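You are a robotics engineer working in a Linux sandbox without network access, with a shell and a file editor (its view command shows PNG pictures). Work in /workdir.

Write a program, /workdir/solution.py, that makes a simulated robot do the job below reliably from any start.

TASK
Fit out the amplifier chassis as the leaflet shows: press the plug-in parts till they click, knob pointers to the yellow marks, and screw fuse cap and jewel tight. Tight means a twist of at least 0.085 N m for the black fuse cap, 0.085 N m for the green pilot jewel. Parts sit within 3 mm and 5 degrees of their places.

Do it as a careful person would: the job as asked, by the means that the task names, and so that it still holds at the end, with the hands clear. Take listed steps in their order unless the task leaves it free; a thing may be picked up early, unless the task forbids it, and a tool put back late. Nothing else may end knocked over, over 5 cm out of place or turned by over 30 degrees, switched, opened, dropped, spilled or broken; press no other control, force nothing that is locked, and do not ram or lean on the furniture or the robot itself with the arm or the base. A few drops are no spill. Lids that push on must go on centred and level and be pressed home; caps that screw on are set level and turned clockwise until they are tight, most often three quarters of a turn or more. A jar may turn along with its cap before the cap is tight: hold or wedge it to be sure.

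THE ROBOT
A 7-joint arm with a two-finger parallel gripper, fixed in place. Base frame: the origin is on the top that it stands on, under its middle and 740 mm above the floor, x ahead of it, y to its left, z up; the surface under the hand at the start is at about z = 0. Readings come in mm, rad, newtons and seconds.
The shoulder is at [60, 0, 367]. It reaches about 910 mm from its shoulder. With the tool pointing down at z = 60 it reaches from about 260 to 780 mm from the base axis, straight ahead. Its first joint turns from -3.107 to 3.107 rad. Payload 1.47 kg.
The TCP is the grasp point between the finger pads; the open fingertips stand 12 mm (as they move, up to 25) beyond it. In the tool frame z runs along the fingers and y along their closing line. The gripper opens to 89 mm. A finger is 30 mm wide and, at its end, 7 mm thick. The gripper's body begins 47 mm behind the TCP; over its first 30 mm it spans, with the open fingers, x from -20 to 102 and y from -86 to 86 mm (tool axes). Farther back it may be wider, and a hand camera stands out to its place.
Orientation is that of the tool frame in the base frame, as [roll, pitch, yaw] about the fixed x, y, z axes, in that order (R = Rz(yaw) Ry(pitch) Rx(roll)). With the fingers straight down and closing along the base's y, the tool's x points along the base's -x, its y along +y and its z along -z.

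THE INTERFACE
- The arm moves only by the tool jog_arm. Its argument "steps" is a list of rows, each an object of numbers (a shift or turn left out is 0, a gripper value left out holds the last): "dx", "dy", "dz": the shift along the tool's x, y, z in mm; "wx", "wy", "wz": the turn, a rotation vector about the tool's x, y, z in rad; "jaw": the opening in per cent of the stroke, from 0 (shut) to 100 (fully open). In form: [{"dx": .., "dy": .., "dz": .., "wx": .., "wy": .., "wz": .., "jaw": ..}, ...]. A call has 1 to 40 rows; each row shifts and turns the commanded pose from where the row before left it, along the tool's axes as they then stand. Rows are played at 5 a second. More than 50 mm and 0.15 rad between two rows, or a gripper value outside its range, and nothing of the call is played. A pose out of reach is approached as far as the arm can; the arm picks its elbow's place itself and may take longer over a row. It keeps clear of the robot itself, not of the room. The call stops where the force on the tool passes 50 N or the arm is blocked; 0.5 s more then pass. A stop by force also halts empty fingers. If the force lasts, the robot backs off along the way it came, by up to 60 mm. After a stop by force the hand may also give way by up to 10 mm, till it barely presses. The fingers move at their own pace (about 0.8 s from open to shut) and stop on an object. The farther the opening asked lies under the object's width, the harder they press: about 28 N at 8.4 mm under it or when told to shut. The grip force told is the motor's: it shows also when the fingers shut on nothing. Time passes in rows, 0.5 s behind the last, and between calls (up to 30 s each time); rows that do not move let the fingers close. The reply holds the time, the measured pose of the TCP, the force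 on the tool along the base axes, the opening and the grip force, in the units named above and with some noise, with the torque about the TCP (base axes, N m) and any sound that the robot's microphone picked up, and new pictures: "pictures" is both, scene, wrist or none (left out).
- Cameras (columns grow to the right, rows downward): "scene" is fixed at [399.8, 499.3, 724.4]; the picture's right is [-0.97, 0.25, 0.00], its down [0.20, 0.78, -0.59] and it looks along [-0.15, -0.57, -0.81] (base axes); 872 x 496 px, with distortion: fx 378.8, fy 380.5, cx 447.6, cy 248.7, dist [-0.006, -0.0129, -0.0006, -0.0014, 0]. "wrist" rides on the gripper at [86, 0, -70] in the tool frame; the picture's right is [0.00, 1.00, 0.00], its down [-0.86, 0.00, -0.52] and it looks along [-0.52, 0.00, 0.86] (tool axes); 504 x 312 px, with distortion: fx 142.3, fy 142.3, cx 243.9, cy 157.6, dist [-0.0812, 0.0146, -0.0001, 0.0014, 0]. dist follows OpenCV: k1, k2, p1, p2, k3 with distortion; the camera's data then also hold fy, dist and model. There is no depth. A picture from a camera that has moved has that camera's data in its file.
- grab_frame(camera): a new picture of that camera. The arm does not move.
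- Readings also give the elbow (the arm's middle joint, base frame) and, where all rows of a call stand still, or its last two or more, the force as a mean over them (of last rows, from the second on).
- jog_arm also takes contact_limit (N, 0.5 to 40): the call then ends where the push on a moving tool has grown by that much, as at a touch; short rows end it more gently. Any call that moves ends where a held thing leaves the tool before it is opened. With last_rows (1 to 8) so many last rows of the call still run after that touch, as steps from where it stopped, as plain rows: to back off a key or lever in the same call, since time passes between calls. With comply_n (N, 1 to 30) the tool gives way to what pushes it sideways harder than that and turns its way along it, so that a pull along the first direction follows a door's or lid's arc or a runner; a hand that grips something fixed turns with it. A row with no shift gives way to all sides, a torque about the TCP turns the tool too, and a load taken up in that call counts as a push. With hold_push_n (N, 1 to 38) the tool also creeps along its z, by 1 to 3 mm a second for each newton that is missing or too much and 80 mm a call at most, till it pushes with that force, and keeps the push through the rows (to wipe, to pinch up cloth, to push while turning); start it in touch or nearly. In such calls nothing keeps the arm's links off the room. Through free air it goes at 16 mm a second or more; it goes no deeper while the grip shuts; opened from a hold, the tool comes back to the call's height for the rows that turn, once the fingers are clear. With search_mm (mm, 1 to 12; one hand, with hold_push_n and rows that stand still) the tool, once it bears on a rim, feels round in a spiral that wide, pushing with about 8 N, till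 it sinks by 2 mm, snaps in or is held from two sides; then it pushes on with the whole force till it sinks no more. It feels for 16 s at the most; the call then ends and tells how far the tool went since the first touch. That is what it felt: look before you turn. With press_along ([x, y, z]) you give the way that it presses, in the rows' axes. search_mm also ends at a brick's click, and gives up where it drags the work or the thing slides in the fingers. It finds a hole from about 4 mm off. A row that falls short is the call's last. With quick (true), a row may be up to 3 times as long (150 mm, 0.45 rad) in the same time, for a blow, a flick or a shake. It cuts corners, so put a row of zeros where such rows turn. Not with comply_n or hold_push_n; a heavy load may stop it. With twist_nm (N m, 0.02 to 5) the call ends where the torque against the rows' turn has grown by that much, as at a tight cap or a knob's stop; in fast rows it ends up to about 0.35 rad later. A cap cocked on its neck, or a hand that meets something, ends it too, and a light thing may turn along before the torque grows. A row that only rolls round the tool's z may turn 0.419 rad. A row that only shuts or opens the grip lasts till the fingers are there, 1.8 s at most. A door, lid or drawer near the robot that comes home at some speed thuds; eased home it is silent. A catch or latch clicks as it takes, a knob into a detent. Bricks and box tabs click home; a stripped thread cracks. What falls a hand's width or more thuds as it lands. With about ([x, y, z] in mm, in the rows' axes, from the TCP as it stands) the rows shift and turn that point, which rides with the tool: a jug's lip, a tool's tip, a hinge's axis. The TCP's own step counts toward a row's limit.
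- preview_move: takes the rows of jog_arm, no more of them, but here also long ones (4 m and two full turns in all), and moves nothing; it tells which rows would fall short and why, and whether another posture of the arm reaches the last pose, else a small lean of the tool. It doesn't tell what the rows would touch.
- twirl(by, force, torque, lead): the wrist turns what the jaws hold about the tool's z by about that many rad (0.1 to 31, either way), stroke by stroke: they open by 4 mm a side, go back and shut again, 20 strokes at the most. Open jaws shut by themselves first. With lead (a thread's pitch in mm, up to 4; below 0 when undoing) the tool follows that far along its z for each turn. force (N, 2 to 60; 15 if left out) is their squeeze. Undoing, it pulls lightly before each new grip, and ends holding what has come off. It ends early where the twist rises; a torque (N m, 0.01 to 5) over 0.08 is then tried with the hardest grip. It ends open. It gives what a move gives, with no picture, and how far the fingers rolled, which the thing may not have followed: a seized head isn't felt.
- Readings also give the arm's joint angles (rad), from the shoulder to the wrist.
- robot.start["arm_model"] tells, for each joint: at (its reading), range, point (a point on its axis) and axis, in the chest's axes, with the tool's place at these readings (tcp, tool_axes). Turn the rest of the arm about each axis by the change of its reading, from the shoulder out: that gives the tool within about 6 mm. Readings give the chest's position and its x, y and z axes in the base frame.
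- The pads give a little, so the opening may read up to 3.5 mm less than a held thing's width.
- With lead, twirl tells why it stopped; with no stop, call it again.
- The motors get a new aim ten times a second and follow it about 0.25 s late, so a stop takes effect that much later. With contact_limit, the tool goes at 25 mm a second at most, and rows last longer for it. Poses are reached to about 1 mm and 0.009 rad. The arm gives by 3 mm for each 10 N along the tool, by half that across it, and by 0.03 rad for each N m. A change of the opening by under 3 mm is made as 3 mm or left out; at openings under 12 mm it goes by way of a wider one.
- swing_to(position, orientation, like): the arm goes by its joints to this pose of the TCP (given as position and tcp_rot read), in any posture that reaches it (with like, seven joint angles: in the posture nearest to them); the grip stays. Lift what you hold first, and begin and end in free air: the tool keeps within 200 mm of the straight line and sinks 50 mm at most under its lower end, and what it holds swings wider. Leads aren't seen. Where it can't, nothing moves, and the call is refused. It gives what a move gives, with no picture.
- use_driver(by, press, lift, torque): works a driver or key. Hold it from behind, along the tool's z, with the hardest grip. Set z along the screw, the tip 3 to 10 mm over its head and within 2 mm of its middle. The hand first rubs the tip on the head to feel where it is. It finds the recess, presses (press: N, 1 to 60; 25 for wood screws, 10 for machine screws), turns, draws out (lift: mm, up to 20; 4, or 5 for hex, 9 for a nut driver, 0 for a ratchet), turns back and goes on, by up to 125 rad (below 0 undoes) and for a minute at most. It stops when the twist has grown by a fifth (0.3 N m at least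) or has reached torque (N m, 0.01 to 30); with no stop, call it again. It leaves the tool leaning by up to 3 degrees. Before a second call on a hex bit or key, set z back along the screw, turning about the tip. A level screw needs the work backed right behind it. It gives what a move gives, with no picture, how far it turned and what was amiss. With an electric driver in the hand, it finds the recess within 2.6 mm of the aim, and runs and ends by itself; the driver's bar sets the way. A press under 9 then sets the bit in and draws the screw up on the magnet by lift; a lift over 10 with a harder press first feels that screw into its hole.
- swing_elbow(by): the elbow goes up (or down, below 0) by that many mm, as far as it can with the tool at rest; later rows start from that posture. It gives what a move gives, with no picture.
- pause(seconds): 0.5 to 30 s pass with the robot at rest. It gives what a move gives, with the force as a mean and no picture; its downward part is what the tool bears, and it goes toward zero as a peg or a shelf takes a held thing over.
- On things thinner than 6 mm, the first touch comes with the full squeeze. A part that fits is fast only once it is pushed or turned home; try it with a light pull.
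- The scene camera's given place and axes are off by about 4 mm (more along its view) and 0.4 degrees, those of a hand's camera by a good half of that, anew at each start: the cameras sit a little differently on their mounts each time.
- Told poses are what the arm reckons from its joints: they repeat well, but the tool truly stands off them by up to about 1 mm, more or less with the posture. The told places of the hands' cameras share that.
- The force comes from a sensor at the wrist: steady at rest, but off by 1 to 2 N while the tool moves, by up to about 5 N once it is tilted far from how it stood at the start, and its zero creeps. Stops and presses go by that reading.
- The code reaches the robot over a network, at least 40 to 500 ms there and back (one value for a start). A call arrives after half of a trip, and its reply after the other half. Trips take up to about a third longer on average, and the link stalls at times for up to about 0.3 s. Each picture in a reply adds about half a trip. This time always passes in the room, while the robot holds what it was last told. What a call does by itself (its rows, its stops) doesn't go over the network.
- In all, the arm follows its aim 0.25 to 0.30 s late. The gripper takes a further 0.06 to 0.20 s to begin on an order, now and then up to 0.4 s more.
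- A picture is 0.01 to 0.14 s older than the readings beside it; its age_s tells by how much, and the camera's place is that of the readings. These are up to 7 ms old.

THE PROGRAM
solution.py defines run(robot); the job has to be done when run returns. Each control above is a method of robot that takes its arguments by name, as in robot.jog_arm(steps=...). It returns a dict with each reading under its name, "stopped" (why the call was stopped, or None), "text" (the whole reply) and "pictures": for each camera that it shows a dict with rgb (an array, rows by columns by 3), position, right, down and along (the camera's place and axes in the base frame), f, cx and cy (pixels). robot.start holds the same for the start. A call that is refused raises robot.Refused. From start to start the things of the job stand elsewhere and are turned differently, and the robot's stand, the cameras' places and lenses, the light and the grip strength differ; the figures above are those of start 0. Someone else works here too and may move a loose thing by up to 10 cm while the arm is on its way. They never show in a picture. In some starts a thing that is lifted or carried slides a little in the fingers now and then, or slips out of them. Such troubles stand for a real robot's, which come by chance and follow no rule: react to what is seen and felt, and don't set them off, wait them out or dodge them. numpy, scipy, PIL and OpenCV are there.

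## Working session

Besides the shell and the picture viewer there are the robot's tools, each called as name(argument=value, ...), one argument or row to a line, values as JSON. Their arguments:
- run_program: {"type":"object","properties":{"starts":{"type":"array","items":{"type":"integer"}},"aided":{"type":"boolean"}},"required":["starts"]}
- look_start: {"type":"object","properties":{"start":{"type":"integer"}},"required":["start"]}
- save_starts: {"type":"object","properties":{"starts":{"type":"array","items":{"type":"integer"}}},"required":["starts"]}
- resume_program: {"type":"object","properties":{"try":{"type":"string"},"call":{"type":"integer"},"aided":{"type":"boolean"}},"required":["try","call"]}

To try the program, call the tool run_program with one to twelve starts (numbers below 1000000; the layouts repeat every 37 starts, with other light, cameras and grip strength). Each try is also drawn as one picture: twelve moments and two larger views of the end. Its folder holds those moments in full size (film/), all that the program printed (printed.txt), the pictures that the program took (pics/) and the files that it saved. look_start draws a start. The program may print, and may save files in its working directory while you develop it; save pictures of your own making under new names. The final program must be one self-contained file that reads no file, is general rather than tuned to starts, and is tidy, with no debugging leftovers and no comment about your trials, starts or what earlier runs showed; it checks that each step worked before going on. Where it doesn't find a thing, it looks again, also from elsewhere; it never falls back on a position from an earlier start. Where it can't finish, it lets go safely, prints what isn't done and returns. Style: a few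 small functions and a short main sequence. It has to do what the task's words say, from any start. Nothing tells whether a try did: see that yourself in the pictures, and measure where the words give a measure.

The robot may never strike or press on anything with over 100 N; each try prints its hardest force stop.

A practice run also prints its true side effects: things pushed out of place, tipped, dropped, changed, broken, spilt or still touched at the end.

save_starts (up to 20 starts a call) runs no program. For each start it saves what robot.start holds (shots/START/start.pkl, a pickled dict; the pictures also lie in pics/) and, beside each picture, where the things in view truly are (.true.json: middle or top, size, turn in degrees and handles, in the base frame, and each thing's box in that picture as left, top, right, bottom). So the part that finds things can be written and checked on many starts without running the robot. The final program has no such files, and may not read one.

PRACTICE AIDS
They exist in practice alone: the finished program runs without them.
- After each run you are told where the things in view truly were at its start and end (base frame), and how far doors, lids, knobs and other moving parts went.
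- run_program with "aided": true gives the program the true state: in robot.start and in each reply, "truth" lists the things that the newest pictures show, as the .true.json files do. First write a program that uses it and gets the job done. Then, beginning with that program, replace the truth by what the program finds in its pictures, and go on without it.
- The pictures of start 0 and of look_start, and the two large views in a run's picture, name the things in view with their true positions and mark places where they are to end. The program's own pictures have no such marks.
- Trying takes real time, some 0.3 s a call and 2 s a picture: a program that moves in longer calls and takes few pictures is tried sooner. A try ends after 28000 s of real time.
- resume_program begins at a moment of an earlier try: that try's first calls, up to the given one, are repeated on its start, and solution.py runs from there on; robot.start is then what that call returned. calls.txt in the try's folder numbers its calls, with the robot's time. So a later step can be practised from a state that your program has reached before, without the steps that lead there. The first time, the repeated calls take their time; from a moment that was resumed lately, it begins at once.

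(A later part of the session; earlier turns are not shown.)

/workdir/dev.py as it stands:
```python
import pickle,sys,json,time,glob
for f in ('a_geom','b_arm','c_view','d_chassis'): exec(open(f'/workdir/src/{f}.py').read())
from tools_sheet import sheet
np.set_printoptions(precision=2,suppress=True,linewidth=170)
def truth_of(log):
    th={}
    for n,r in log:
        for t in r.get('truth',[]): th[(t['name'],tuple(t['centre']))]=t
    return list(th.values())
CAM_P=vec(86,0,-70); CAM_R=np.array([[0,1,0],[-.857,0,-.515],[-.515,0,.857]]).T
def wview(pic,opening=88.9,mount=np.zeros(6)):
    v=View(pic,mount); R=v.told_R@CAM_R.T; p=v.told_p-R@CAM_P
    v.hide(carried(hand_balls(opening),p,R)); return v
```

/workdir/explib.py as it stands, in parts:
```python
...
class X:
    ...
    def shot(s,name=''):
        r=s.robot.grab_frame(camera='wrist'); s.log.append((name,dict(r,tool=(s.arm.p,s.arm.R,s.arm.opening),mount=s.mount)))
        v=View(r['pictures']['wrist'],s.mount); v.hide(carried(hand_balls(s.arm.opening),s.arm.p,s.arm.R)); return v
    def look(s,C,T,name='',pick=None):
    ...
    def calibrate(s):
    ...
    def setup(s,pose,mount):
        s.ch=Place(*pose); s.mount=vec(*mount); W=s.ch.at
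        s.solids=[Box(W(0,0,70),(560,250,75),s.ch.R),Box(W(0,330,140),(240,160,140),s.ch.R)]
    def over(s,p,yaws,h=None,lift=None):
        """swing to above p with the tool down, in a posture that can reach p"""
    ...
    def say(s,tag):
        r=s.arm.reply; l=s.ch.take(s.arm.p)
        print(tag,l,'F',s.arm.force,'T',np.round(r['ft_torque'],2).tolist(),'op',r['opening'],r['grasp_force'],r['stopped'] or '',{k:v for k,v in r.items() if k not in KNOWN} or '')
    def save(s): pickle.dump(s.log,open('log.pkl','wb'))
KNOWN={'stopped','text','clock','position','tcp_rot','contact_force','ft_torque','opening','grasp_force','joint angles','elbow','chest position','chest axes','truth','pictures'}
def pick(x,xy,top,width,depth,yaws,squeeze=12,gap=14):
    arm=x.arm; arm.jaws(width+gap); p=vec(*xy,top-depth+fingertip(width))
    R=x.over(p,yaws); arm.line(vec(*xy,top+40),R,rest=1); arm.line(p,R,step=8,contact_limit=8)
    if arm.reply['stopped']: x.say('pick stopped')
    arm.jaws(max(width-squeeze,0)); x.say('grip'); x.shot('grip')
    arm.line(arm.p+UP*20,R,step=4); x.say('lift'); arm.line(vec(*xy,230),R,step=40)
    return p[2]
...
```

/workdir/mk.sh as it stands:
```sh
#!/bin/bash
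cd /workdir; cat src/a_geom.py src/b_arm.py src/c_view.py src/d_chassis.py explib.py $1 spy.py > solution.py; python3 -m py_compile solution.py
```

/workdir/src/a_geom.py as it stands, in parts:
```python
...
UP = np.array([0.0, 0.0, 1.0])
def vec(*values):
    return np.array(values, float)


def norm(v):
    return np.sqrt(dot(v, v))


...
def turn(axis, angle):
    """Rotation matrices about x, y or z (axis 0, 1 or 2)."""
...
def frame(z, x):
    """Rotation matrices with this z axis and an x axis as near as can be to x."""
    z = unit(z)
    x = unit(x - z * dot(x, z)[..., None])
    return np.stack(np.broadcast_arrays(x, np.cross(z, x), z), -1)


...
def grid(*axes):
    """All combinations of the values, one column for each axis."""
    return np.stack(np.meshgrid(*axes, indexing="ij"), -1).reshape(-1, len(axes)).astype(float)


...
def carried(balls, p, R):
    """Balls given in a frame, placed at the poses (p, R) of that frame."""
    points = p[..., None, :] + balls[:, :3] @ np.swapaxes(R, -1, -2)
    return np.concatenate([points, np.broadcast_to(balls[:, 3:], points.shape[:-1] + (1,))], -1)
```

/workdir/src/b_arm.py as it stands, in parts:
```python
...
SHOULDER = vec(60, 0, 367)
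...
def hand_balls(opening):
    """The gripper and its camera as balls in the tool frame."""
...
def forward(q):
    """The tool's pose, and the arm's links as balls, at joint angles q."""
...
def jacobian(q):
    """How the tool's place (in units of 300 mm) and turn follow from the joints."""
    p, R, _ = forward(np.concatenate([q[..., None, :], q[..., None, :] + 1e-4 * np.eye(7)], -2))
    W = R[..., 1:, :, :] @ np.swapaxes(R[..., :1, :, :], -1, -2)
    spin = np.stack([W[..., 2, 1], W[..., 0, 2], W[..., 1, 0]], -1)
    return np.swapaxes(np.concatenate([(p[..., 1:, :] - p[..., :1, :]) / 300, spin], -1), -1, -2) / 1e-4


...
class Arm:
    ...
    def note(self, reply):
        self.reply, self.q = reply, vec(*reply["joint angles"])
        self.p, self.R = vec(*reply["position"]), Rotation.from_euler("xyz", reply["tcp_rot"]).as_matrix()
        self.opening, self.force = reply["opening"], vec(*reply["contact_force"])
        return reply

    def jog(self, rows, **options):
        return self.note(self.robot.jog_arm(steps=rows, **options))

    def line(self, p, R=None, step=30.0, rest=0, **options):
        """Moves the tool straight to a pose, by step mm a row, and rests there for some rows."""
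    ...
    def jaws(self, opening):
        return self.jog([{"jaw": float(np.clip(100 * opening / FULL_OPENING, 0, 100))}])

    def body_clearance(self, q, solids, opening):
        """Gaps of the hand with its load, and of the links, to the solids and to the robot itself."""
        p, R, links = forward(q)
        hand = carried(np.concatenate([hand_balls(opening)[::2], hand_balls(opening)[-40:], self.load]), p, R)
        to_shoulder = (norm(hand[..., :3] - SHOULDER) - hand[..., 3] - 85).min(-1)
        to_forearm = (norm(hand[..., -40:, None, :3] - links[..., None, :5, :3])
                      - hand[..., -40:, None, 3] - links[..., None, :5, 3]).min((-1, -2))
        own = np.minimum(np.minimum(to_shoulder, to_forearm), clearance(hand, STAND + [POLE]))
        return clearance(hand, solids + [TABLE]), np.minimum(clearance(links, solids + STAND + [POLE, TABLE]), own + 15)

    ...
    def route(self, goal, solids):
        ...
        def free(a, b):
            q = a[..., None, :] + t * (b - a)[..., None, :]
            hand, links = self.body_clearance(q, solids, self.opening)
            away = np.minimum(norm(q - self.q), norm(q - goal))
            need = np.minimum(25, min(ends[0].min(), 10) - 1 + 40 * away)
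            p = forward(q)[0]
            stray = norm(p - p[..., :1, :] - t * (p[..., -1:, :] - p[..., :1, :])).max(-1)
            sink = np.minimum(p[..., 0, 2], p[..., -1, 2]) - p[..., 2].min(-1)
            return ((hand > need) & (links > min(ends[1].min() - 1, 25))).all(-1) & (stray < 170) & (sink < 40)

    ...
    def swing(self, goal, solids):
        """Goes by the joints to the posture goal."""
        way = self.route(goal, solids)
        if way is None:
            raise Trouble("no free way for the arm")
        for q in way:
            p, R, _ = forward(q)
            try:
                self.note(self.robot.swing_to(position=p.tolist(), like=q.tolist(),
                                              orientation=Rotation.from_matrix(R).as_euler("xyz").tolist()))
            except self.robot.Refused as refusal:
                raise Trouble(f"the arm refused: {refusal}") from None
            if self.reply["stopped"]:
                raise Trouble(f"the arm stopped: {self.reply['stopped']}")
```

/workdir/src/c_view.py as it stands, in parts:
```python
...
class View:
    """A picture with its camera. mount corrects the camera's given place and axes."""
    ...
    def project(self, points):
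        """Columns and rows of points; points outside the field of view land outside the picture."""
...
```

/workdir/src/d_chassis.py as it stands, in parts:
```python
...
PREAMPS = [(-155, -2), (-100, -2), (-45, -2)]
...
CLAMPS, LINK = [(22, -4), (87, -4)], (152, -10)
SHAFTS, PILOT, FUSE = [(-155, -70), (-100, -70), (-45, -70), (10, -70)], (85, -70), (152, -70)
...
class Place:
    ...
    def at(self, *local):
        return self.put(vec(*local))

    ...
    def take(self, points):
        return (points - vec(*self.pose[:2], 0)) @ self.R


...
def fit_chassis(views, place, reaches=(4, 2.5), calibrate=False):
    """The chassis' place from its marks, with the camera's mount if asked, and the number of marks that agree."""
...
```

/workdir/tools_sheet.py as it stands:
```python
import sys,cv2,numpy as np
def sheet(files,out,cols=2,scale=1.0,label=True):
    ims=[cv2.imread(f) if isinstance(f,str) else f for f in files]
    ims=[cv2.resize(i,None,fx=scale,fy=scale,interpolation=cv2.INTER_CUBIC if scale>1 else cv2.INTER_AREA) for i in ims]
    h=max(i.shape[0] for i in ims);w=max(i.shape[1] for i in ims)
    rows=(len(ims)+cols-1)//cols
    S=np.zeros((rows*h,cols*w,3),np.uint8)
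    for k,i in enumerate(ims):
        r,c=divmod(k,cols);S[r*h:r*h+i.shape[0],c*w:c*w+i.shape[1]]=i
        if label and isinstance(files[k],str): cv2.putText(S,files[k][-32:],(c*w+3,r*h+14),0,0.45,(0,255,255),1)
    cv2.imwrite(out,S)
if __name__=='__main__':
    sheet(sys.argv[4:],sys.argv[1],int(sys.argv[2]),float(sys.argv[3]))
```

```bash
cd /workdir; cat > m6.py <<'E'
from dev import *
rows=[]
for d in ('015_start6','015_start7','015_start5'):
    L=pickle.load(open(f'runs/{d}/spy.pkl','rb')); q=vec(*L[0][2]['joint angles']); t=0
    for n,a,r in L[1:]:
        g=vec(*a['like']); p,R,lk=forward(g); hand=carried(hand_balls(89),p,R)
        tf=(norm(hand[-40:,None,:3]-lk[None,:5,:3])-hand[-40:,None,3]-lk[None,:5,3])
        st=2 if 'refused' in r else int(abs(vec(*r['joint angles'])-g).max()>.6)
        sv=np.linalg.svd(jacobian(g),compute_uv=False)[-1]
        rows.append((st,tf.min(),sv,*g,np.degrees(np.arccos(-R[2,2])),np.hypot(p[0]-60,p[1]),p[2]))
rows=np.array(rows); print(rows[np.argsort(rows[:,1])][:10].round(2)); print(rows[rows[:,0]>0].round(2)); print((abs(rows[:,7])>2.5).sum())
E
python3 m6.py
```

```text
[[  0.    14.63   0.07   0.35   0.15  -1.62   2.64  -1.74  -1.24  -0.6   60.41 354.91 333.18]
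 [  0.    15.97   0.41   0.92  -0.85  -0.62   2.72   2.65  -1.22  -1.25   0.   146.66 289.66]
 [  2.    16.65   0.21  -1.67  -0.28   1.05   2.61  -2.65  -1.2   -1.95  28.65 153.49 261.98]
 [  0.    16.72   0.34  -0.09   0.09   0.73   2.18   2.4   -1.2    1.96  37.28 330.77 331.69]
 [  0.    17.74   0.39   0.34   0.89  -1.7    2.41  -2.69  -1.18  -1.75  28.65 194.39 245.91]
 [  0.    20.2    0.36   1.46  -0.67  -0.74   2.58   2.66  -1.14  -1.15   0.   188.04 292.55]
 [  0.    20.44   0.38   1.62   0.78  -2.46   2.71  -2.63  -1.13   1.25   0.   159.48 273.6 ]
 [  2.    20.95   0.18  -2.07  -0.45   1.48   2.69  -2.58  -1.12   0.45  28.65 124.32 212.77]
 [  0.    21.     0.34   0.37   0.81  -1.68   2.6   -2.66  -1.12  -2.05  28.65 133.01 215.19]
 [  2.    21.18   0.44  -0.02  -0.29   0.07   2.66  -2.66  -1.12   1.05  28.65 172.42 283.91]]
[[  2.    40.18   0.29  -0.04  -0.57  -0.7    2.82   2.66  -0.83   1.15   0.   153.34 209.53]
 [  2.    45.33   0.21  -0.66  -0.3   -0.64   2.87  -2.73  -0.76  -2.65  28.65 155.21 211.14]
 [  2.    30.74   0.31  -0.87   0.56   2.33   2.64   2.65  -0.97   0.25   0.   192.06 249.76]
 [  2.    21.18   0.44  -0.02  -0.29   0.07   2.66  -2.66  -1.12   1.05  28.65 172.42 283.91]
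 [  2.    31.14   0.33   0.36  -0.89  -1.29   2.76   2.69  -0.96  -1.65  28.65 122.35 208.06]
 [  2.    16.65   0.21  -1.67  -0.28   1.05   2.61  -2.65  -1.2   -1.95  28.65 153.49 261.98]
 [  1.    25.72   0.2    1.19   0.45  -1.67   2.5   -0.09  -1.05  -1.37  96.25 555.93 531.1 ]
 [  2.    83.34   0.29  -1.34  -0.99   1.24   2.92  -2.8   -0.26   2.35  51.57 259.09 219.59]
 [  2.    44.67   0.27  -2.14  -0.48   0.71   2.8   -2.69  -0.77   1.45   0.   161.8  201.75]
 [  2.    38.71   0.15  -1.76   0.42   1.58   2.79  -2.63  -0.85   1.15  51.57 193.88 257.3 ]
 [  2.    20.95   0.18  -2.07  -0.45   1.48   2.69  -2.58  -1.12   0.45  28.65 124.32 212.77]]
73/workdir/m6.py:10: RuntimeWarning: invalid value encountered in arccos
  rows.append((st,tf.min(),sv,*g,np.degrees(np.arccos(-R[2,2])),np.hypot(p[0]-60,p[1]),p[2]))
```

```bash
cd /workdir; cat > m6.py <<'E'
from dev import *
D=[]
for d in ('015_start6','015_start7','015_start5'):
    L=pickle.load(open(f'runs/{d}/spy.pkl','rb')); q=vec(*L[0][2]['joint angles']); t=0
    for n,a,r in L[1:]:
        g=vec(*a['like']); ref='refused' in r
        q1=g if ref else vec(*r['joint angles'])
        if abs(q1-g).max()<.6 and max(q[3],g[3])>2.3: D.append((ref,q1[None]))
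        if not ref: q=q1
y=np.array([d[0] for d in D]); Q=np.array([d[1][0] for d in D]); p,R,lk=forward(Q); hand=carried(hand_balls(89),p,R)
R1=turn(2,Q[:,0]); R2=R1@turn(1,Q[:,1]); R3=R2@turn(2,Q[:,2])
res=[]
for nm,F in (('0',np.eye(3)[None]),('1',R1),('2',R2),('3',R3)):
  for off in grid(np.arange(-90,91,30),np.arange(-120,121,30),np.arange(-240,241,30)):
    c=SHOULDER+F@off
    for hn,H in (('hand',hand),('body',hand[:,-12:]),('wrist',lk[:,-2:])):
        d=(norm(H[...,:3]-c[:,None])-H[...,3]).min(1); thr=np.sort(d[y])[-1]
        res.append(((d[~y]<=thr).sum(),nm,hn,off.tolist(),round(thr)))
res.sort(key=lambda r:r[0]); print(len(y)); print(*res[:6],sep='\n')
E
python3 m6.py
```

```text
291
(np.int64(2), '1', 'hand', [0.0, 30.0, -120.0], 108)
(np.int64(2), '1', 'hand', [0.0, 30.0, -90.0], 100)
(np.int64(4), '1', 'hand', [-30.0, 30.0, -60.0], 106)
(np.int64(7), '1', 'hand', [-30.0, 30.0, -90.0], 116)
(np.int64(7), '1', 'hand', [0.0, 30.0, -150.0], 126)
(np.int64(9), '1', 'hand', [-30.0, 30.0, -120.0], 127)
```

```bash
cd /workdir; python3 - <<'E'
s=open('src/b_arm.py').read()
s=s.replace("""        to_shoulder = (norm(hand[..., :3] - SHOULDER) - hand[..., 3] - 85).min(-1)
""","""        bulge = SHOULDER + (turn(2, q[..., :1]) @ vec(0, 30, -95))
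        to_shoulder = (np.minimum(norm(hand[..., :3] - SHOULDER) - 85, norm(hand[..., :3] - bulge) - 106)
                       - hand[..., 3]).min(-1)
""")
s=s.replace("""            p = forward(q)[0]
""","""            p, R, _ = forward(q)
            upturn = R[..., 2, 2].max(-1) - R[..., [0, -1], 2, 2].max(-1)
""")
s=s.replace("& (stray < 170) & (sink < 40)","& (stray < 170) & (sink < 40) & (upturn < 0.25) & (R[..., 2, 2].max(-1) < -0.1)")
open('src/b_arm.py','w').write(s)
E
python3 - <<'E'
from dev import *
l=pickle.load(open('runs/009_start6/log.pkl','rb'))
ims=[]
for n,r in l[:8]:
    v=View(r['pictures']['wrist']); row=[]
    for c in ((197,-73,28),(197,-130,26),(197,-187,33),(257,-73,27),(272,-135,28)):
        c=vec(*c); F=frame(c-v.p,np.cross(UP,c-v.p)); g=np.arange(-30,30,.25)
        P=c+g[None,:,None]*-F[:,0]+g[:,None,None]*-F[:,1]
        im=v.pick(v.rgb,v.project(P)).astype(np.uint8)[...,::-1].copy(); cv2.putText(im,f'{norm(c-v.p):.0f} el{np.degrees(np.arcsin(-F[2,2])):.0f}',(2,12),0,.45,(0,255,255)); row.append(im)
    ims.append(np.vstack(row))
cv2.imwrite('v/a.png',np.hstack(ims[:7]))
E
```

```text
Traceback (most recent call last):
  File "<stdin>", line 5, in <module>
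KeyError: 'wrist'
```

View /workdir/v/a.png

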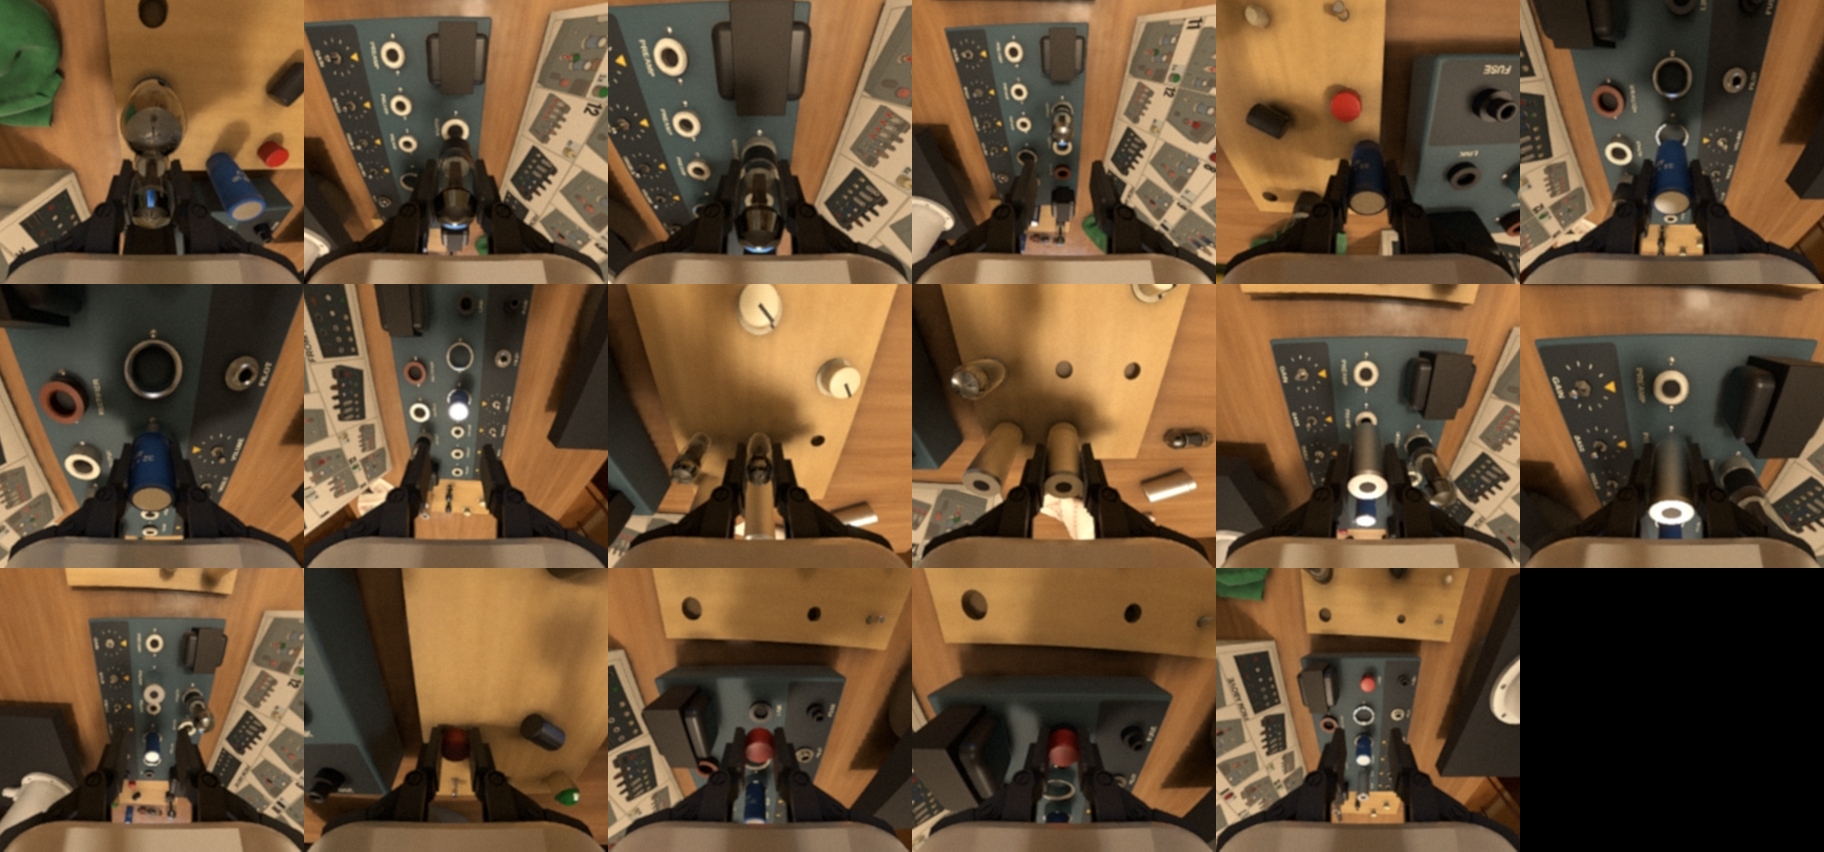

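```bash
cd /workdir; cat >> dev.py <<'E'
def crop(v,c,half=30,res=.25,label=None):
    c=np.asarray(c,float); F=frame(c-v.p,np.cross(UP,c-v.p)); g=np.arange(-half,half,res)
    P=c+g[None,:,None]*-F[:,0]+g[:,None,None]*-F[:,1]
    uv=v.project(P).astype(np.float32)
    im=cv2.remap(v.rgb,uv,None,cv2.INTER_CUBIC).clip(0,255).astype(np.uint8)[...,::-1].copy()
    cv2.putText(im,label or f'{norm(c-v.p):.0f} el{np.degrees(np.arcsin(-F[2,2])):.0f}',(2,12),0,.45,(0,255,255)); return im
E
python3 - <<'E'
from dev import *
l=pickle.load(open('runs/009_start6/log.pkl','rb'))
V=[View(r['pictures']['wrist']) for n,r in l if 'wrist' in r['pictures']][:7]
cv2.imwrite('v/a.png',np.hstack([np.vstack([crop(v,c) for c in ((197,-73,28),(197,-130,26),(197,-187,33),(257,-73,27),(272,-135,28))]) for v in V]))
E
```

```text
(no output)
```

View /workdir/v/a.png

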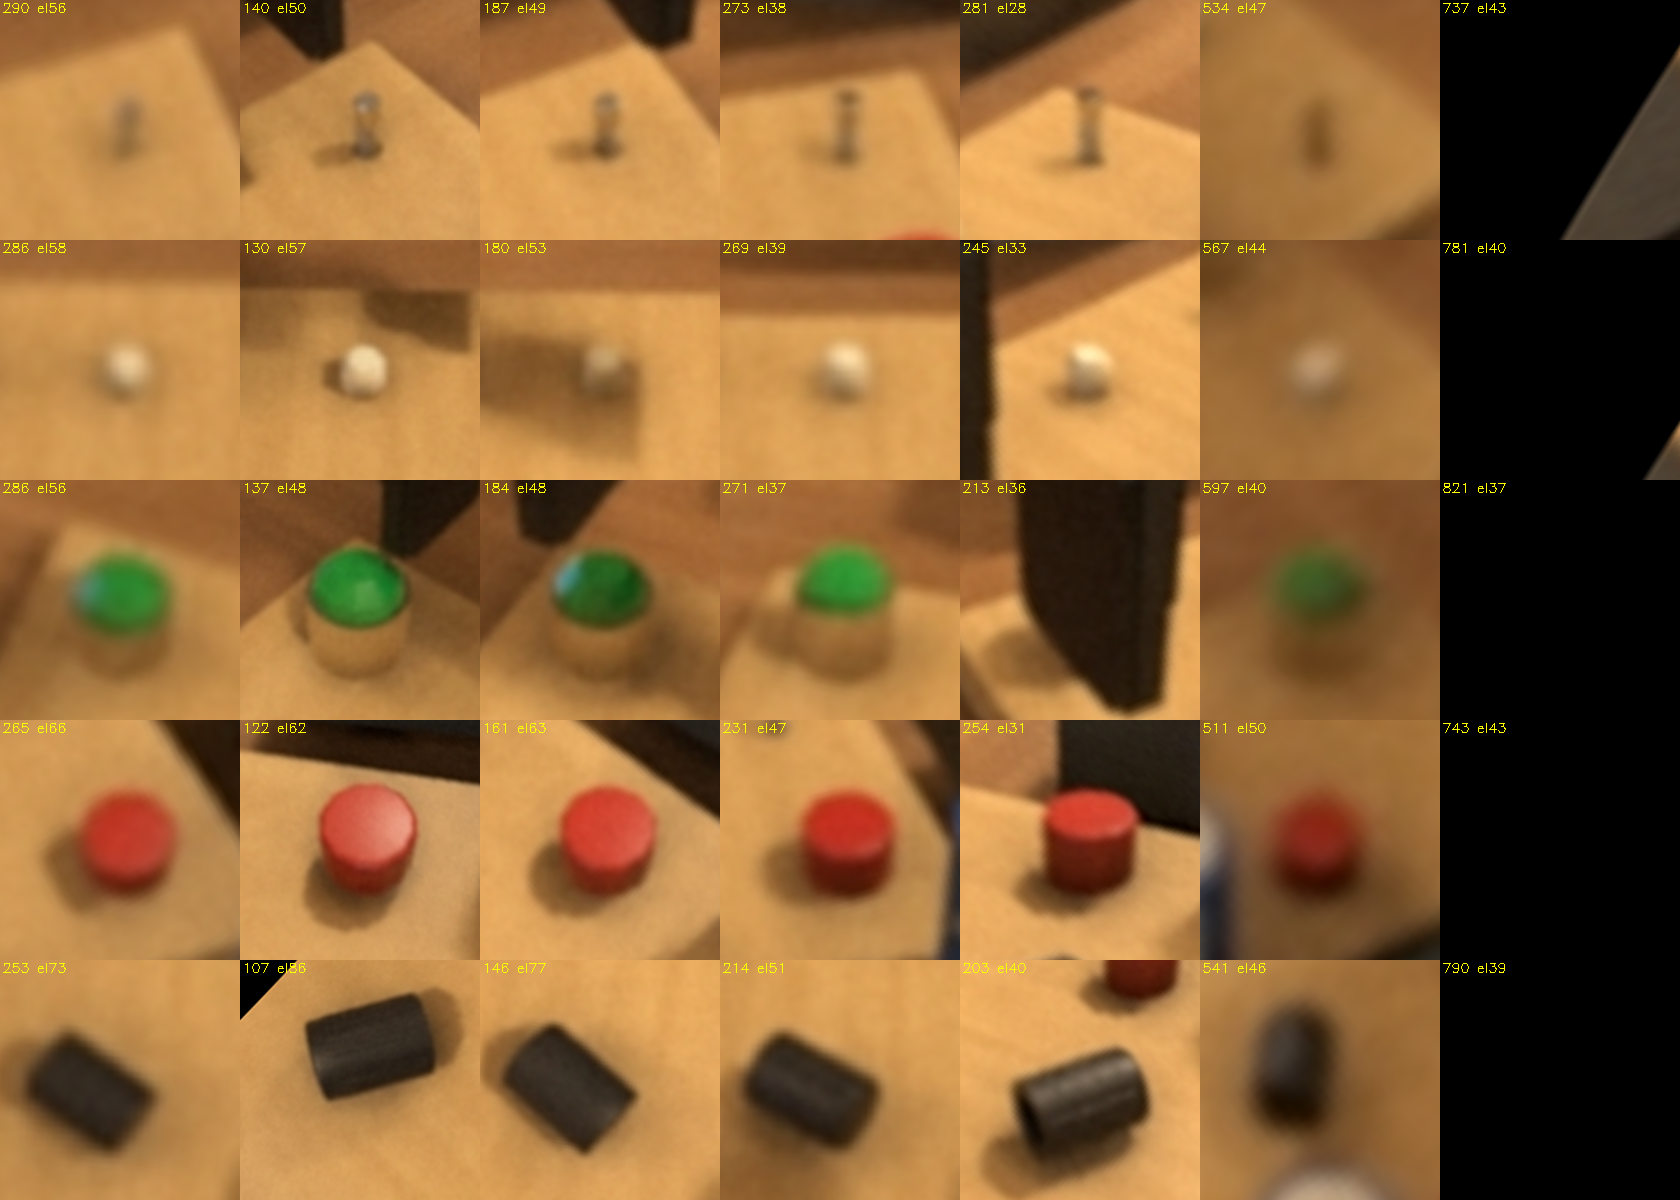

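```bash
cd /workdir; python3 - <<'E'
s=open('explib.py').read()
s=s.replace("{k:v for k,v in r.items() if k not in KNOWN} or '')","{k:v for k,v in r.items() if k not in KNOWN and 'joints' not in k and k not in('mean force','stops so far')} or '')")
s+='''
def above(x,xy,z0,yaws):
    arm=x.arm; R=x.over(x.ch.at(*xy,z0-15),yaws,h=230)
    arm.line(x.ch.at(*xy,z0+25),R,rest=2); v=x.shot('over'); pl,n=fit_chassis([v],x.ch)
    arm.line(pl.at(*xy,z0),R,step=10,rest=1); arm.line(pl.at(*xy,z0),R,rest=1)
def hold(x,n,rows=8,**k):
    x.arm.jog([{}]*rows,hold_push_n=n,**k); x.say(f'hold{n}')
def ease(x):
    x.arm.jog([{'dz':-max(x.arm.force[2],0)*.3}])
def top_press(x,top,forces=(10,20,30,38)):
    arm=x.arm; arm.line(vec(*arm.p[:2],top+25+15),x.R); arm.jaws(0); arm.line(vec(*arm.p[:2],top+25-8),x.R,step=2,contact_limit=3); x.say('touch top')
    for n in forces: hold(x,n)
    arm.jog([{'dz':-10}]*3); arm.line(vec(*arm.p[:2],230),x.R)
'''
open('explib.py','w').write(s)
E
cat > exp5.py <<'E'
def run(robot):
    x=X(robot); arm=x.arm; x.calibrate(); W=x.ch.at; yaw=x.ch.pose[2]
    Y=[0,np.pi]; XX=[np.pi/2,-np.pi/2]; cy=[yaw,yaw+np.pi]; cx=[yaw+np.pi/2,yaw-np.pi/2]
    for name,xy,foot,top,w,depth,py,sock,rim,sy,seat in (('cap',(308,-56),18,80,30,30,Y,CLAMPS[0],66,cy,52),
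          ('pre',(318,490),11,70,21,30,Y,PREAMPS[1],60,cy,53),('can',(382,490),18,82,29,30,Y,PREAMPS[1],112,cy,53),
          ('fuse',(197,-73),5,37,6,9,Y,FUSE,70,cy+cx,53),('bulb',(197,-130),5,31,11,8,Y,PILOT,63,cy+cx,53),('knob',(257,547),18,37,21,11,Y+XX,SHAFTS[1],69,cy+cx,55)):
        print('==',name)
        try:
            z=pick(x,xy,top,w,depth,py)-foot; print('tcp over foot',z)
            above(x,sock,rim+z+3,sy)
            arm.line(vec(*arm.p[:2],45+z),x.R,step=2,contact_limit=3); x.say('touch')
            hold(x,14,search_mm=3); print('foot z',arm.p[2]-z); x.shot('in'); ease(x); arm.jaws(w+12)
            top_press(x,arm.p[2]-z+top-foot,(10,20,30,38) if name not in('fuse','bulb') else (6,12,20))
            x.shot('left')
        except Trouble as e: print(e)
    z=pick(x,(197,-187),48,25,22,Y)-18; above(x,PILOT,z+85,cy+cx)
    arm.line(vec(*arm.p[:2],45+z),x.R,step=2,contact_limit=3); x.say('touch'); print('foot z',arm.p[2]-z)
    hold(x,8,search_mm=3); x.shot('jewel')
    for k in range(3):
        arm.note(robot.twirl(by=6,torque=.12,lead=1.5)); x.say('twirl'); print(arm.reply['text'][-420:])
    arm.line(vec(*arm.p[:2],200),x.R); x.shot('end')
    x.save()
E
./mk.sh exp5.py
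```

```text
(no output)
```

run_program(
  starts=[6],
  aided=true,
)

```text
start 6: the program ran to its end; ended at 461 s after 210 calls; force stops 0; side effects: none; picture: runs/016_start6/film.png
truly, at the start (base frame, mm): amplifier chassis middle [312.0, 175.0, 51.0], turned -87.0 degrees; blue filter capacitor middle [308.0, -56.0, 49.0], turned -33.0 degrees; blue filter capacitor middle [240.0, -281.0, 31.0], turned 150.0 degrees; white cartridge fuse middle [197.0, -73.0, 21.0], turned -90.0 degrees; black-based output valve middle [382.0, -73.0, 53.0], turned -90.0 degrees; black-based output valve middle [382.0, -130.0, 53.0], turned -90.0 degrees; brown-based rectifier valve middle [320.0, -272.0, 18.0], turned -113.0 degrees; preamp valve middle [449.0, 465.0, 11.0], turned 29.0 degrees; screening can middle [476.0, 641.0, 14.0], turned 26.0 degrees; preamp valve middle [318.0, 490.0, 41.0], turned -90.0 degrees; screening can middle [382.0, 490.0, 50.0], turned -90.0 degrees; preamp valve middle [318.0, 433.0, 41.0], turned -90.0 degrees; screening can middle [382.0, 433.0, 50.0], turned -90.0 degrees; cream pointer knob middle [257.0, 547.0, 28.0], turned -55.0 degrees; cream pointer knob middle [215.0, 489.0, 28.0], turned -47.0 degrees; cream pointer knob middle [125.0, 554.0, 10.0], turned -72.0 degrees
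truly, at the end (base frame, mm): amplifier chassis middle [312.0, 175.0, 51.0], turned -87.0 degrees; blue filter capacitor middle [308.0, 153.0, 83.0], turned 60.0 degrees; blue filter capacitor middle [240.0, -281.0, 31.0], turned 150.0 degrees; white cartridge fuse middle [247.0, 20.0, 68.0], turned 3.0 degrees; black-based output valve middle [382.0, -73.0, 53.0], turned -90.0 degrees; black-based output valve middle [382.0, -130.0, 53.0], turned -90.0 degrees; brown-based rectifier valve middle [320.0, -272.0, 18.0], turned -113.0 degrees; preamp valve middle [449.0, 465.0, 11.0], turned 29.0 degrees; screening can middle [476.0, 641.0, 14.0], turned 26.0 degrees; screening can middle [304.0, 275.0, 85.0], turned 4.0 degrees; preamp valve middle [318.0, 433.0, 41.0], turned -90.0 degrees; screening can middle [382.0, 433.0, 50.0], turned -90.0 degrees; cream pointer knob middle [237.0, 272.0, 65.0], turned -58.0 degrees; cream pointer knob middle [215.0, 489.0, 28.0], turned -47.0 degrees; cream pointer knob middle [125.0, 554.0, 10.0], turned -72.0 degrees; cream pointer knob middle [126.0, 464.0, 10.0], turned 153.0 degrees
4.8 28.1  
lift [ 357.7 -131.5   71.4] F [-0.2  0.1 -0.9] T [-0.03, -0.04, 0.0] op 24.8 27.8  
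touch [ 85.6 -69.8  93.5] F [-0.2  0.2  0.2] T [-0.01, -0.04, 0.02] op 24.8 28.4 stopped in row 14: the force on the tool changed by as much as was asked; the commanded pose now lies on the row's line, as far along as the tool got {'stopped in row 14': "the force on the tool changed by as much as was asked; the commanded pose now lies on the row's line, as far along as the tool got"}
foot z 60.611476609404036
hold8 [ 85.9 -69.8  93.2] F [-0.6  0.6 -0.4] T [0.02, -0.04, 0.01] op 24.8 28.3 stopped in row 8: it sank and bears again, or is held from two sides; the commanded pose is now the measured one {'the tool went since the first touch': [0.0, -0.3, -0.2], 'stopped in row 8': 'it sank and bears again, or is held from two sides; the commanded pose is now the measured one'}
twirl [ 86.2 -69.8  91.7] F [ 0.   0.  -0.6] T [0.0, 0.0, 0.0] op 38.1 0.1  {'fingers rolled': 6.004, 'strokes': 4}
ck: 401.4
position: [245.6, 86.6, 91.7]
tcp_rot: [3.138, -0.014, 1.904]
contact_force: [0.0, 0.0, -0.6]
mean force: [-0.09, -0.04, -0.65]
ft_torque: [0.0, 0.0, 0.0]
opening: 38.1
grasp_force: 0.1
joint angles: [1.33, 0.318, -1.182, 2.78, -2.201, -0.386, 0.501]
elbow: [134.1, 95.9, 638.9]
chest position: [-0.2, 0.2, 367.1]
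chest axes: [[1.0, 0.0, 0.0], [0.0, 1.0, 0.0], [0.0, 0.0, 1.0]]
fingers rolled: 6.004
strokes: 4
twirl [ 85.7 -69.6  91.3] F [-0.2  0.2 -0.9] T [-0.04, -0.02, -0.01] op 38.1 0.0  {'fingers rolled': 6.004, 'strokes': 4}
.0
position: [245.8, 87.1, 91.3]
tcp_rot: [3.135, -0.016, 2.183]
contact_force: [-0.2, 0.2, -0.9]
mean force: [-0.04, 0.33, -0.78]
ft_torque: [-0.04, -0.02, -0.01]
opening: 38.1
grasp_force: 0.0
joint angles: [1.223, 0.281, -1.056, 2.756, -2.306, -0.356, 0.34]
elbow: [138.8, 83.8, 640.8]
chest position: [-0.2, 0.2, 367.1]
chest axes: [[1.0, 0.0, 0.0], [0.0, 1.0, 0.0], [0.0, 0.0, 1.0]]
fingers rolled: 6.004
strokes: 4
twirl [ 85.9 -69.9  90.1] F [ 0.1  0.  -0.8] T [-0.01, 0.01, -0.01] op 38.1 0.0  {'fingers rolled': 6.004, 'strokes': 4}
58.6
position: [245.5, 86.9, 90.1]
tcp_rot: [3.14, -0.021, 2.466]
contact_force: [0.1, 0.0, -0.8]
mean force: [-0.04, 0.09, -0.77]
ft_torque: [-0.01, 0.01, -0.01]
opening: 38.1
grasp_force: 0.0
joint angles: [1.145, 0.279, -0.967, 2.733, -2.363, -0.356, 0.124]
elbow: [145.1, 82.1, 640.0]
chest position: [-0.2, 0.2, 367.1]
chest axes: [[1.0, 0.0, 0.0], [0.0, 1.0, 0.0], [0.0, 0.0, 1.0]]
fingers rolled: 6.004
strokes: 4
```

```bash
cd /workdir; head -62 runs/016_start6/printed.txt | cut -c1-330
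```

```text
chassis [311.1049, 176.1433, 4.7615] 72 [0.1516, 0.9133, -0.0113, -0.0028, -0.0, -0.0034]
== cap
grip [231.4 -14.3  74.4] F [-0.3 -0.2  0.5] T [0.01, -0.03, 0.0] op 30.1 27.2  
lift [231.6 -13.9  95. ] F [-0.1 -0.1 -0.5] T [0.01, -0.03, 0.0] op 30.1 27.9  
tcp over foot 56.671747731346585
touch [ 22.4  -4.3 114.7] F [-0.5 -0.7 -0.8] T [-0.07, 0.01, 0.01] op 30.1 28.2 stopped in row 7: the force on the tool changed by as much as was asked; the commanded pose now lies on the row's line, as far along as the tool got {'stopped in row 7': "the force on the tool changed by as much as was asked; the commanded pose now l
hold14 [ 23.3  -6.4 108.7] F [-0.3  0.2  0.3] T [0.0, -0.01, 0.0] op 30.1 27.7 stopped in row 8: it sank and bears again, or is held from two sides; the commanded pose is now the measured one {'the tool went since the first touch': [-2.4, -0.8, 0.1], 'stopped in row 8': 'it sank and bears again, or is held from two sides; the co
foot z 52.02825226865342
touch top [ 23.4  -7.  138.4] F [-0.2  0.   0.3] T [0.0, -0.04, 0.0] op 0.0 22.3 stopped in row 10: the force on the tool changed by as much as was asked; the commanded pose now lies on the row's line, as far along as the tool got {'stopped in row 10': "the force on the tool changed by as much as was asked; the commanded pose no
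hold10 [ 23.2  -6.8 138.3] F [-1.9 -1.7 12.5] T [-0.02, 0.0, -0.03] op 0.0 22.3  
hold20 [ 23.1  -6.6 138.3] F [-3.  -2.3 17.7] T [-0.05, 0.05, -0.05] op 0.0 21.4  
hold30 [ 22.9  -6.6 138.3] F [-4.5 -4.4 31.4] T [0.01, 0.06, 0.01] op 0.0 22.1  
hold38 [ 22.9  -6.5 138.3] F [-5.5 -4.8 38.3] T [-0.11, 0.13, -0.09] op 0.0 22.2  
== pre
grip [-313.3   22.8   65.3] F [-0.2 -0.1  0.3] T [0.01, -0.03, 0.01] op 20.8 27.9  
lift [-313.8   22.7   85.3] F [-0.2  0.  -0.1] T [-0.01, -0.03, -0.01] op 20.8 27.7  
tcp over foot 53.97954164959907
touch [-99.7  -2.  114.9] F [-1.  -2.   1.1] T [-0.1, 0.03, -0.01] op 20.8 27.4 stopped in row 3: the force on the tool changed by as much as was asked; the commanded pose now lies on the row's line, as far along as the tool got {'stopped in row 3': "the force on the tool changed by as much as was asked; the commanded pose now l
hold14 [-99.3  -2.4 107.4] F [-0.1 -0.5  0.6] T [-0.03, -0.04, 0.01] op 20.8 28.2 stopped in row 8: it sank and bears again, or is held from two sides; the commanded pose is now the measured one {'the tool went since the first touch': [-0.5, -0.9, -7.0], 'heard': 'snap', 'stopped in row 8': 'it sank and bears again, or is held f
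foot z 53.420458350400935
touch top [-98.9  -2.2 136.2] F [-0.2 -0.3  0.7] T [-0.02, 0.0, 0.0] op 0.0 21.9 stopped in row 11: the force on the tool changed by as much as was asked; the commanded pose now lies on the row's line, as far along as the tool got {'stopped in row 11': "the force on the tool changed by as much as was asked; the commanded pose no
hold10 [-100.9   -1.3  136.2] F [-0.2 -1.2  8.9] T [-0.01, 0.0, -0.01] op 0.0 21.7  
hold20 [-102.7    0.4  135.9] F [-0.8 -1.5 19. ] T [-0.03, 0.0, 0.0] op 0.0 22.2  
hold30 [-105.     2.6  136. ] F [-1.5 -2.3 29.8] T [-0.06, 0.01, -0.01] op 0.0 21.8  
hold38 [-108.2    4.6  135.8] F [-0.7 -0.5 38.6] T [0.0, 0.02, 0.0] op 0.0 21.6  
== can
grip [-309.4   86.    77.1] F [ 0.  -0.1  0.3] T [-0.02, 0.0, -0.01] op 28.8 27.5  
lift [-309.8   86.4   96.9] F [ 0.   0.1 -0.3] T [-0.04, 0.0, -0.01] op 28.8 27.6  
tcp over foot 58.7243090408641
touch [-99.9  -1.2 117.1] F [-0.4  0.1  0.8] T [-0.04, -0.03, 0.0] op 28.8 28.0 stopped in row 30: the force on the tool changed by as much as was asked; the commanded pose now lies on the row's line, as far along as the tool got {'stopped in row 30': "the force on the tool changed by as much as was asked; the commanded pose now
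hold14 [-99.6  -1.5 111.1] F [-0.6  0.3  1.4] T [-0.02, 0.01, 0.0] op 28.8 28.0 stopped in row 8: it sank and bears again, or is held from two sides; the commanded pose is now the measured one {'the tool went since the first touch': [-0.4, -0.8, -5.9], 'stopped in row 8': 'it sank and bears again, or is held from two sides; the 
foot z 52.375690959135895
touch top [-100.2   -1.7  141.5] F [-0.1  0.2 -0.1] T [-0.05, -0.02, -0.01] op 0.0 22.7 stopped in row 10: the force on the tool changed by as much as was asked; the commanded pose now lies on the row's line, as far along as the tool got {'stopped in row 10': "the force on the tool changed by as much as was asked; the commanded 
hold10 [-101.    -0.4  141.3] F [-1.3 -1.4  9.7] T [-0.13, -0.01, 0.0] op 0.0 21.7  
hold20 [-101.5    1.7  140.9] F [-1.  -3.1 18.9] T [-0.27, 0.02, 0.0] op 0.0 21.6  
hold30 [-102.5    1.8  140.9] F [-3.3 -7.1 30.3] T [-0.5, 0.03, -0.01] op 0.0 22.0  
hold38 [-102.5    2.3  141. ] F [-4.1 -8.7 40.2] T [-0.64, 0.07, 0.0] op 0.0 21.8  
== fuse
grip [ 243.5 -126.1   52.7] F [ 0.   0.3 -0.2] T [-0.05, -0.02, -0.01] op 6.5 27.8  
lift [ 243.6 -125.6   72.6] F [-0.2  0.3 -0.5] T [-0.06, -0.03, -0.01] op 6.5 27.0  
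tcp over foot 47.67174773134658
touch [151.5 -70.3 117.1] F [-0.5 -0.1 -0.1] T [-0.03, -0.03, 0.0] op 6.5 27.8 stopped in row 4: the force on the tool changed by as much as was asked; the commanded pose now lies on the row's line, as far along as the tool got {'stopped in row 4': "the force on the tool changed by as much as was asked; the commanded pose now li
hold14 [152.1 -71.7  98.3] F [-0.5  0.2  0.6] T [-0.05, -0.02, 0.0] op 6.5 27.5 stopped in row 8: it sank and bears again, or is held from two sides; the commanded pose is now the measured one {'the tool went since the first touch': [-1.3, -0.8, -18.5], 'stopped in row 8': 'it sank and bears again, or is held from two sides; the
foot z 50.62825226865342
touch top [152.3 -71.3 108.3] F [-0.3  0.2  0.3] T [-0.04, -0.03, 0.0] op 0.0 22.4 stopped in row 10: the force on the tool changed by as much as was asked; the commanded pose now lies on the row's line, as far along as the tool got {'stopped in row 10': "the force on the tool changed by as much as was asked; the commanded pose 
hold6 [152.5 -71.1 108.1] F [-0.4  0.1  3.4] T [-0.06, -0.03, 0.01] op 0.0 21.8  
hold12 [152.7 -71.1 108. ] F [-1.  -0.2  8.8] T [-0.06, -0.02, 0.0] op 0.0 22.0  
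hold20 [152.9 -70.2 107.8] F [-2.4 -0.2 21.3] T [-0.08, 0.03, 0.0] op 0.0 21.9  
== bulb
grip [ 300.3 -129.3   47.2] F [-0.2  0.  -0.3] T [-0.02, -0.03, 0.0] op 10.8 27.9  
lift [ 300.5 -128.7   67. ] F [-0.2  0.1 -0.6] T [-0.02, -0.03, 0.0] op 10.8 27.8  
tcp over foot 42.888523390595964
touch [ 85.7 -69.7 103.3] F [ 0.  -0.1 -0.4] T [-0.05, -0.02, -0.01] op 10.8 28.2 stopped in row 5: the force on the tool changed by as much as was asked; the commanded pose now lies on the row's line, as far along as the tool got {'stopped in row 5': "the force on the tool changed by as much as was asked; the commanded pose now
hold14 [ 87.8 -69.7  95.6] F [-0.4  0.1  1.7] T [-0.05, -0.03, 0.0] op 10.8 28.2 stopped in row 8: it sank and bears again, or is held from two sides; the commanded pose is now the measured one {'the tool went since the first touch': [0.0, -2.2, 0.2], 'stopped in row 8': 'it sank and bears again, or is held from two sides; the c
foot z 52.71147660940403
touch top [ 88.  -70.3 102.3] F [ 0.1 -0.1  0.3] T [-0.01, 0.0, 0.0] op 0.0 20.1 stopped in row 10: the force on the tool changed by as much as was asked; the commanded pose now lies on the row's line, as far along as the tool got {'stopped in row 10': "the force on the tool changed by as much as was asked; the commanded pose no
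hold6 [ 87.7 -69.  102.2] F [-0.4 -0.2  5.9] T [-0.01, 0.02, -0.01] op 0.0 20.2  
hold12 [ 87.6 -68.8 101.9] F [-0.9 -0.2 12.7] T [0.0, 0.01, 0.0] op 0.0 20.3  
hold20 [ 87.2 -68.5 101.5] F [-0.3  0.2 21.8] T [0.01, 0.02, 0.01] op 0.0 21.8  
== knob
grip [-373.4  -36.    51.7] F [ 0.   0.2 -0.3] T [-0.05, 0.0, 0.0] op 21.7 28.2  
lift [-372.8  -36.4   71.6] F [-0.2  0.  -0.5] T [-0.01, -0.02, 0.0] op 21.7 28.1  
```

```bash
cd /workdir; sed -n 63,74p runs/016_start6/printed.txt | sed -e 's/stopped in row.*//' | cut -c1-230; python3 - <<'E'
from dev import *
L=pickle.load(open('runs/016_start6/spy.pkl','rb'))
print([(i,n,r.get('heard')) for i,(n,a,r) in enumerate(L) if 'heard' in r])
l=pickle.load(open('runs/016_start6/log.pkl','rb'))
ims=[r['pictures']['wrist']['rgb'][90:260,170:320,::-1].copy() for n,r in l[5:]]
sheet(ims[12:],'v/a.png',8,1.55)
E
```

```text
tcp over foot 32.97954164959908
touch [-100.2  -69.6  101.4] F [-0.3  0.1 -0.6] T [-0.02, -0.06, 0.01] op 21.7 28.0 
hold14 [-99.7 -69.3  89.1] F [-0.4  0.2  0.3] T [-0.04, -0.02, 0.01] op 21.1 27.9 
foot z 56.12045835040092
touch top [-100.4  -69.1   99.5] F [-0.2  0.2  0. ] T [-0.04, -0.03, 0.01] op 0.0 22.3 
hold10 [-100.5  -69.    99.2] F [-2.3 -3.  11. ] T [-0.14, 0.03, 0.01] op 0.0 22.3  
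hold20 [-100.5  -69.    99. ] F [-4.  -4.3 18.9] T [-0.18, 0.07, 0.0] op 0.0 22.2  
hold30 [-100.5  -68.6   98.3] F [-5.5 -7.5 29.2] T [-0.3, 0.13, -0.01] op 0.0 21.7  
hold38 [-100.5  -69.3   97.8] F [-9.  -9.7 38.3] T [-0.38, 0.18, -0.01] op 0.0 21.9  
grip [ 357.7 -131.9   51.2] F [-0.2  0.4 -0.3] T [-0.03, -0.04, 0.01] op 24.8 28.1  
lift [ 357.7 -131.5   71.4] F [-0.2  0.1 -0.9] T [-0.03, -0.04, 0.0] op 24.8 27.8  
touch [ 85.6 -69.8  93.5] F [-0.2  0.2  0.2] T [-0.01, -0.04, 0.02] op 24.8 28.4 
[(60, 'jog_arm', 'snap')]
```

View /workdir/v/a.png

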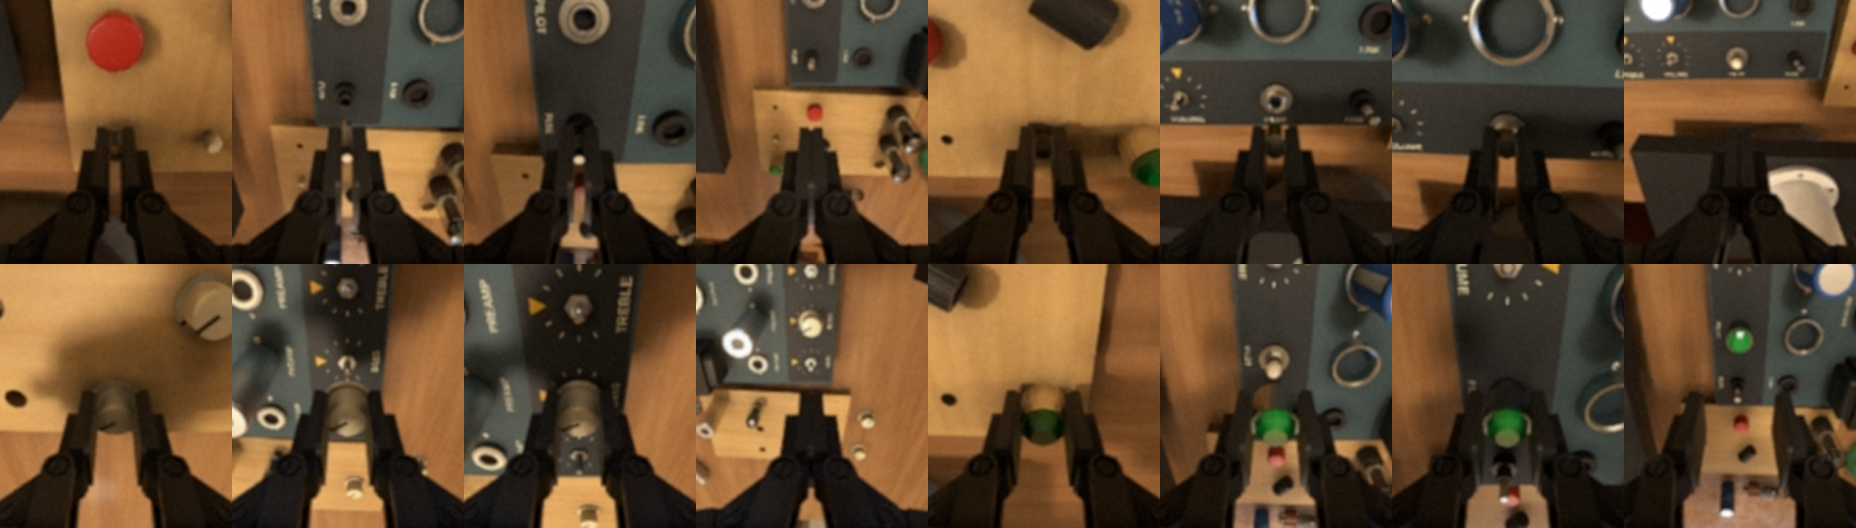

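```bash
cd /workdir; tail -12 runs/016_start6/calls.txt; cat > exp6.py <<'E'
def run(robot):
    arm=Arm.__new__(Arm); robot.start.setdefault('arm_model',{'range':[[-3.05433, 3.05433], [-2.02458, 2.05949], [-3.05433, 3.05433], [-0.05236, 3.15905], [-3.05433, 3.05433], [-1.65806, 3.10669], [-3.05433, 3.05433]]})
    x=X(robot); arm=x.arm; x.setup([311.1049, 176.1433, 4.7615],[0.1516, 0.9133, -0.0113, -0.0028, -0.0, -0.0034])
    print(list(robot.start.keys()), arm.q)
    for stroke in range(5):
        out=[]
        for k in range(8):
            arm.jog([{'wz':.15},{'wz':.15},{},{}],hold_push_n=5); r=arm.reply
            out.append(f"{arm.p[2]:.1f}/{arm.force[2]:.0f}/{r['ft_torque'][2]:.2f}"+r.get('heard','')+(r['stopped'] or ''))
        print(' '.join(out),arm.q[6],x.ch.take(arm.p))
        arm.jog([{'dz':-1}]); arm.jaws(36); arm.jog([{'wz':-.4}]*6); arm.jaws(10)
    arm.jaws(40); arm.jog([{'dz':-20}]*5); r=robot.grab_frame(camera='wrist'); print([t for t in r['truth'] if 'jewel' in t['name'] or 'bulb' in t['name']])
E
./mk.sh exp6.py
```

```text
199 358.6 s jog_arm
200 358.8 s grab_frame
201 360.6 s jog_arm
202 361.8 s jog_arm
203 365.3 s jog_arm
204 372.2 s jog_arm
205 372.5 s grab_frame
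206 401.4 s twirl
207 430.0 s twirl
208 458.6 s twirl
209 461.0 s jog_arm
210 461.2 s grab_frame
```

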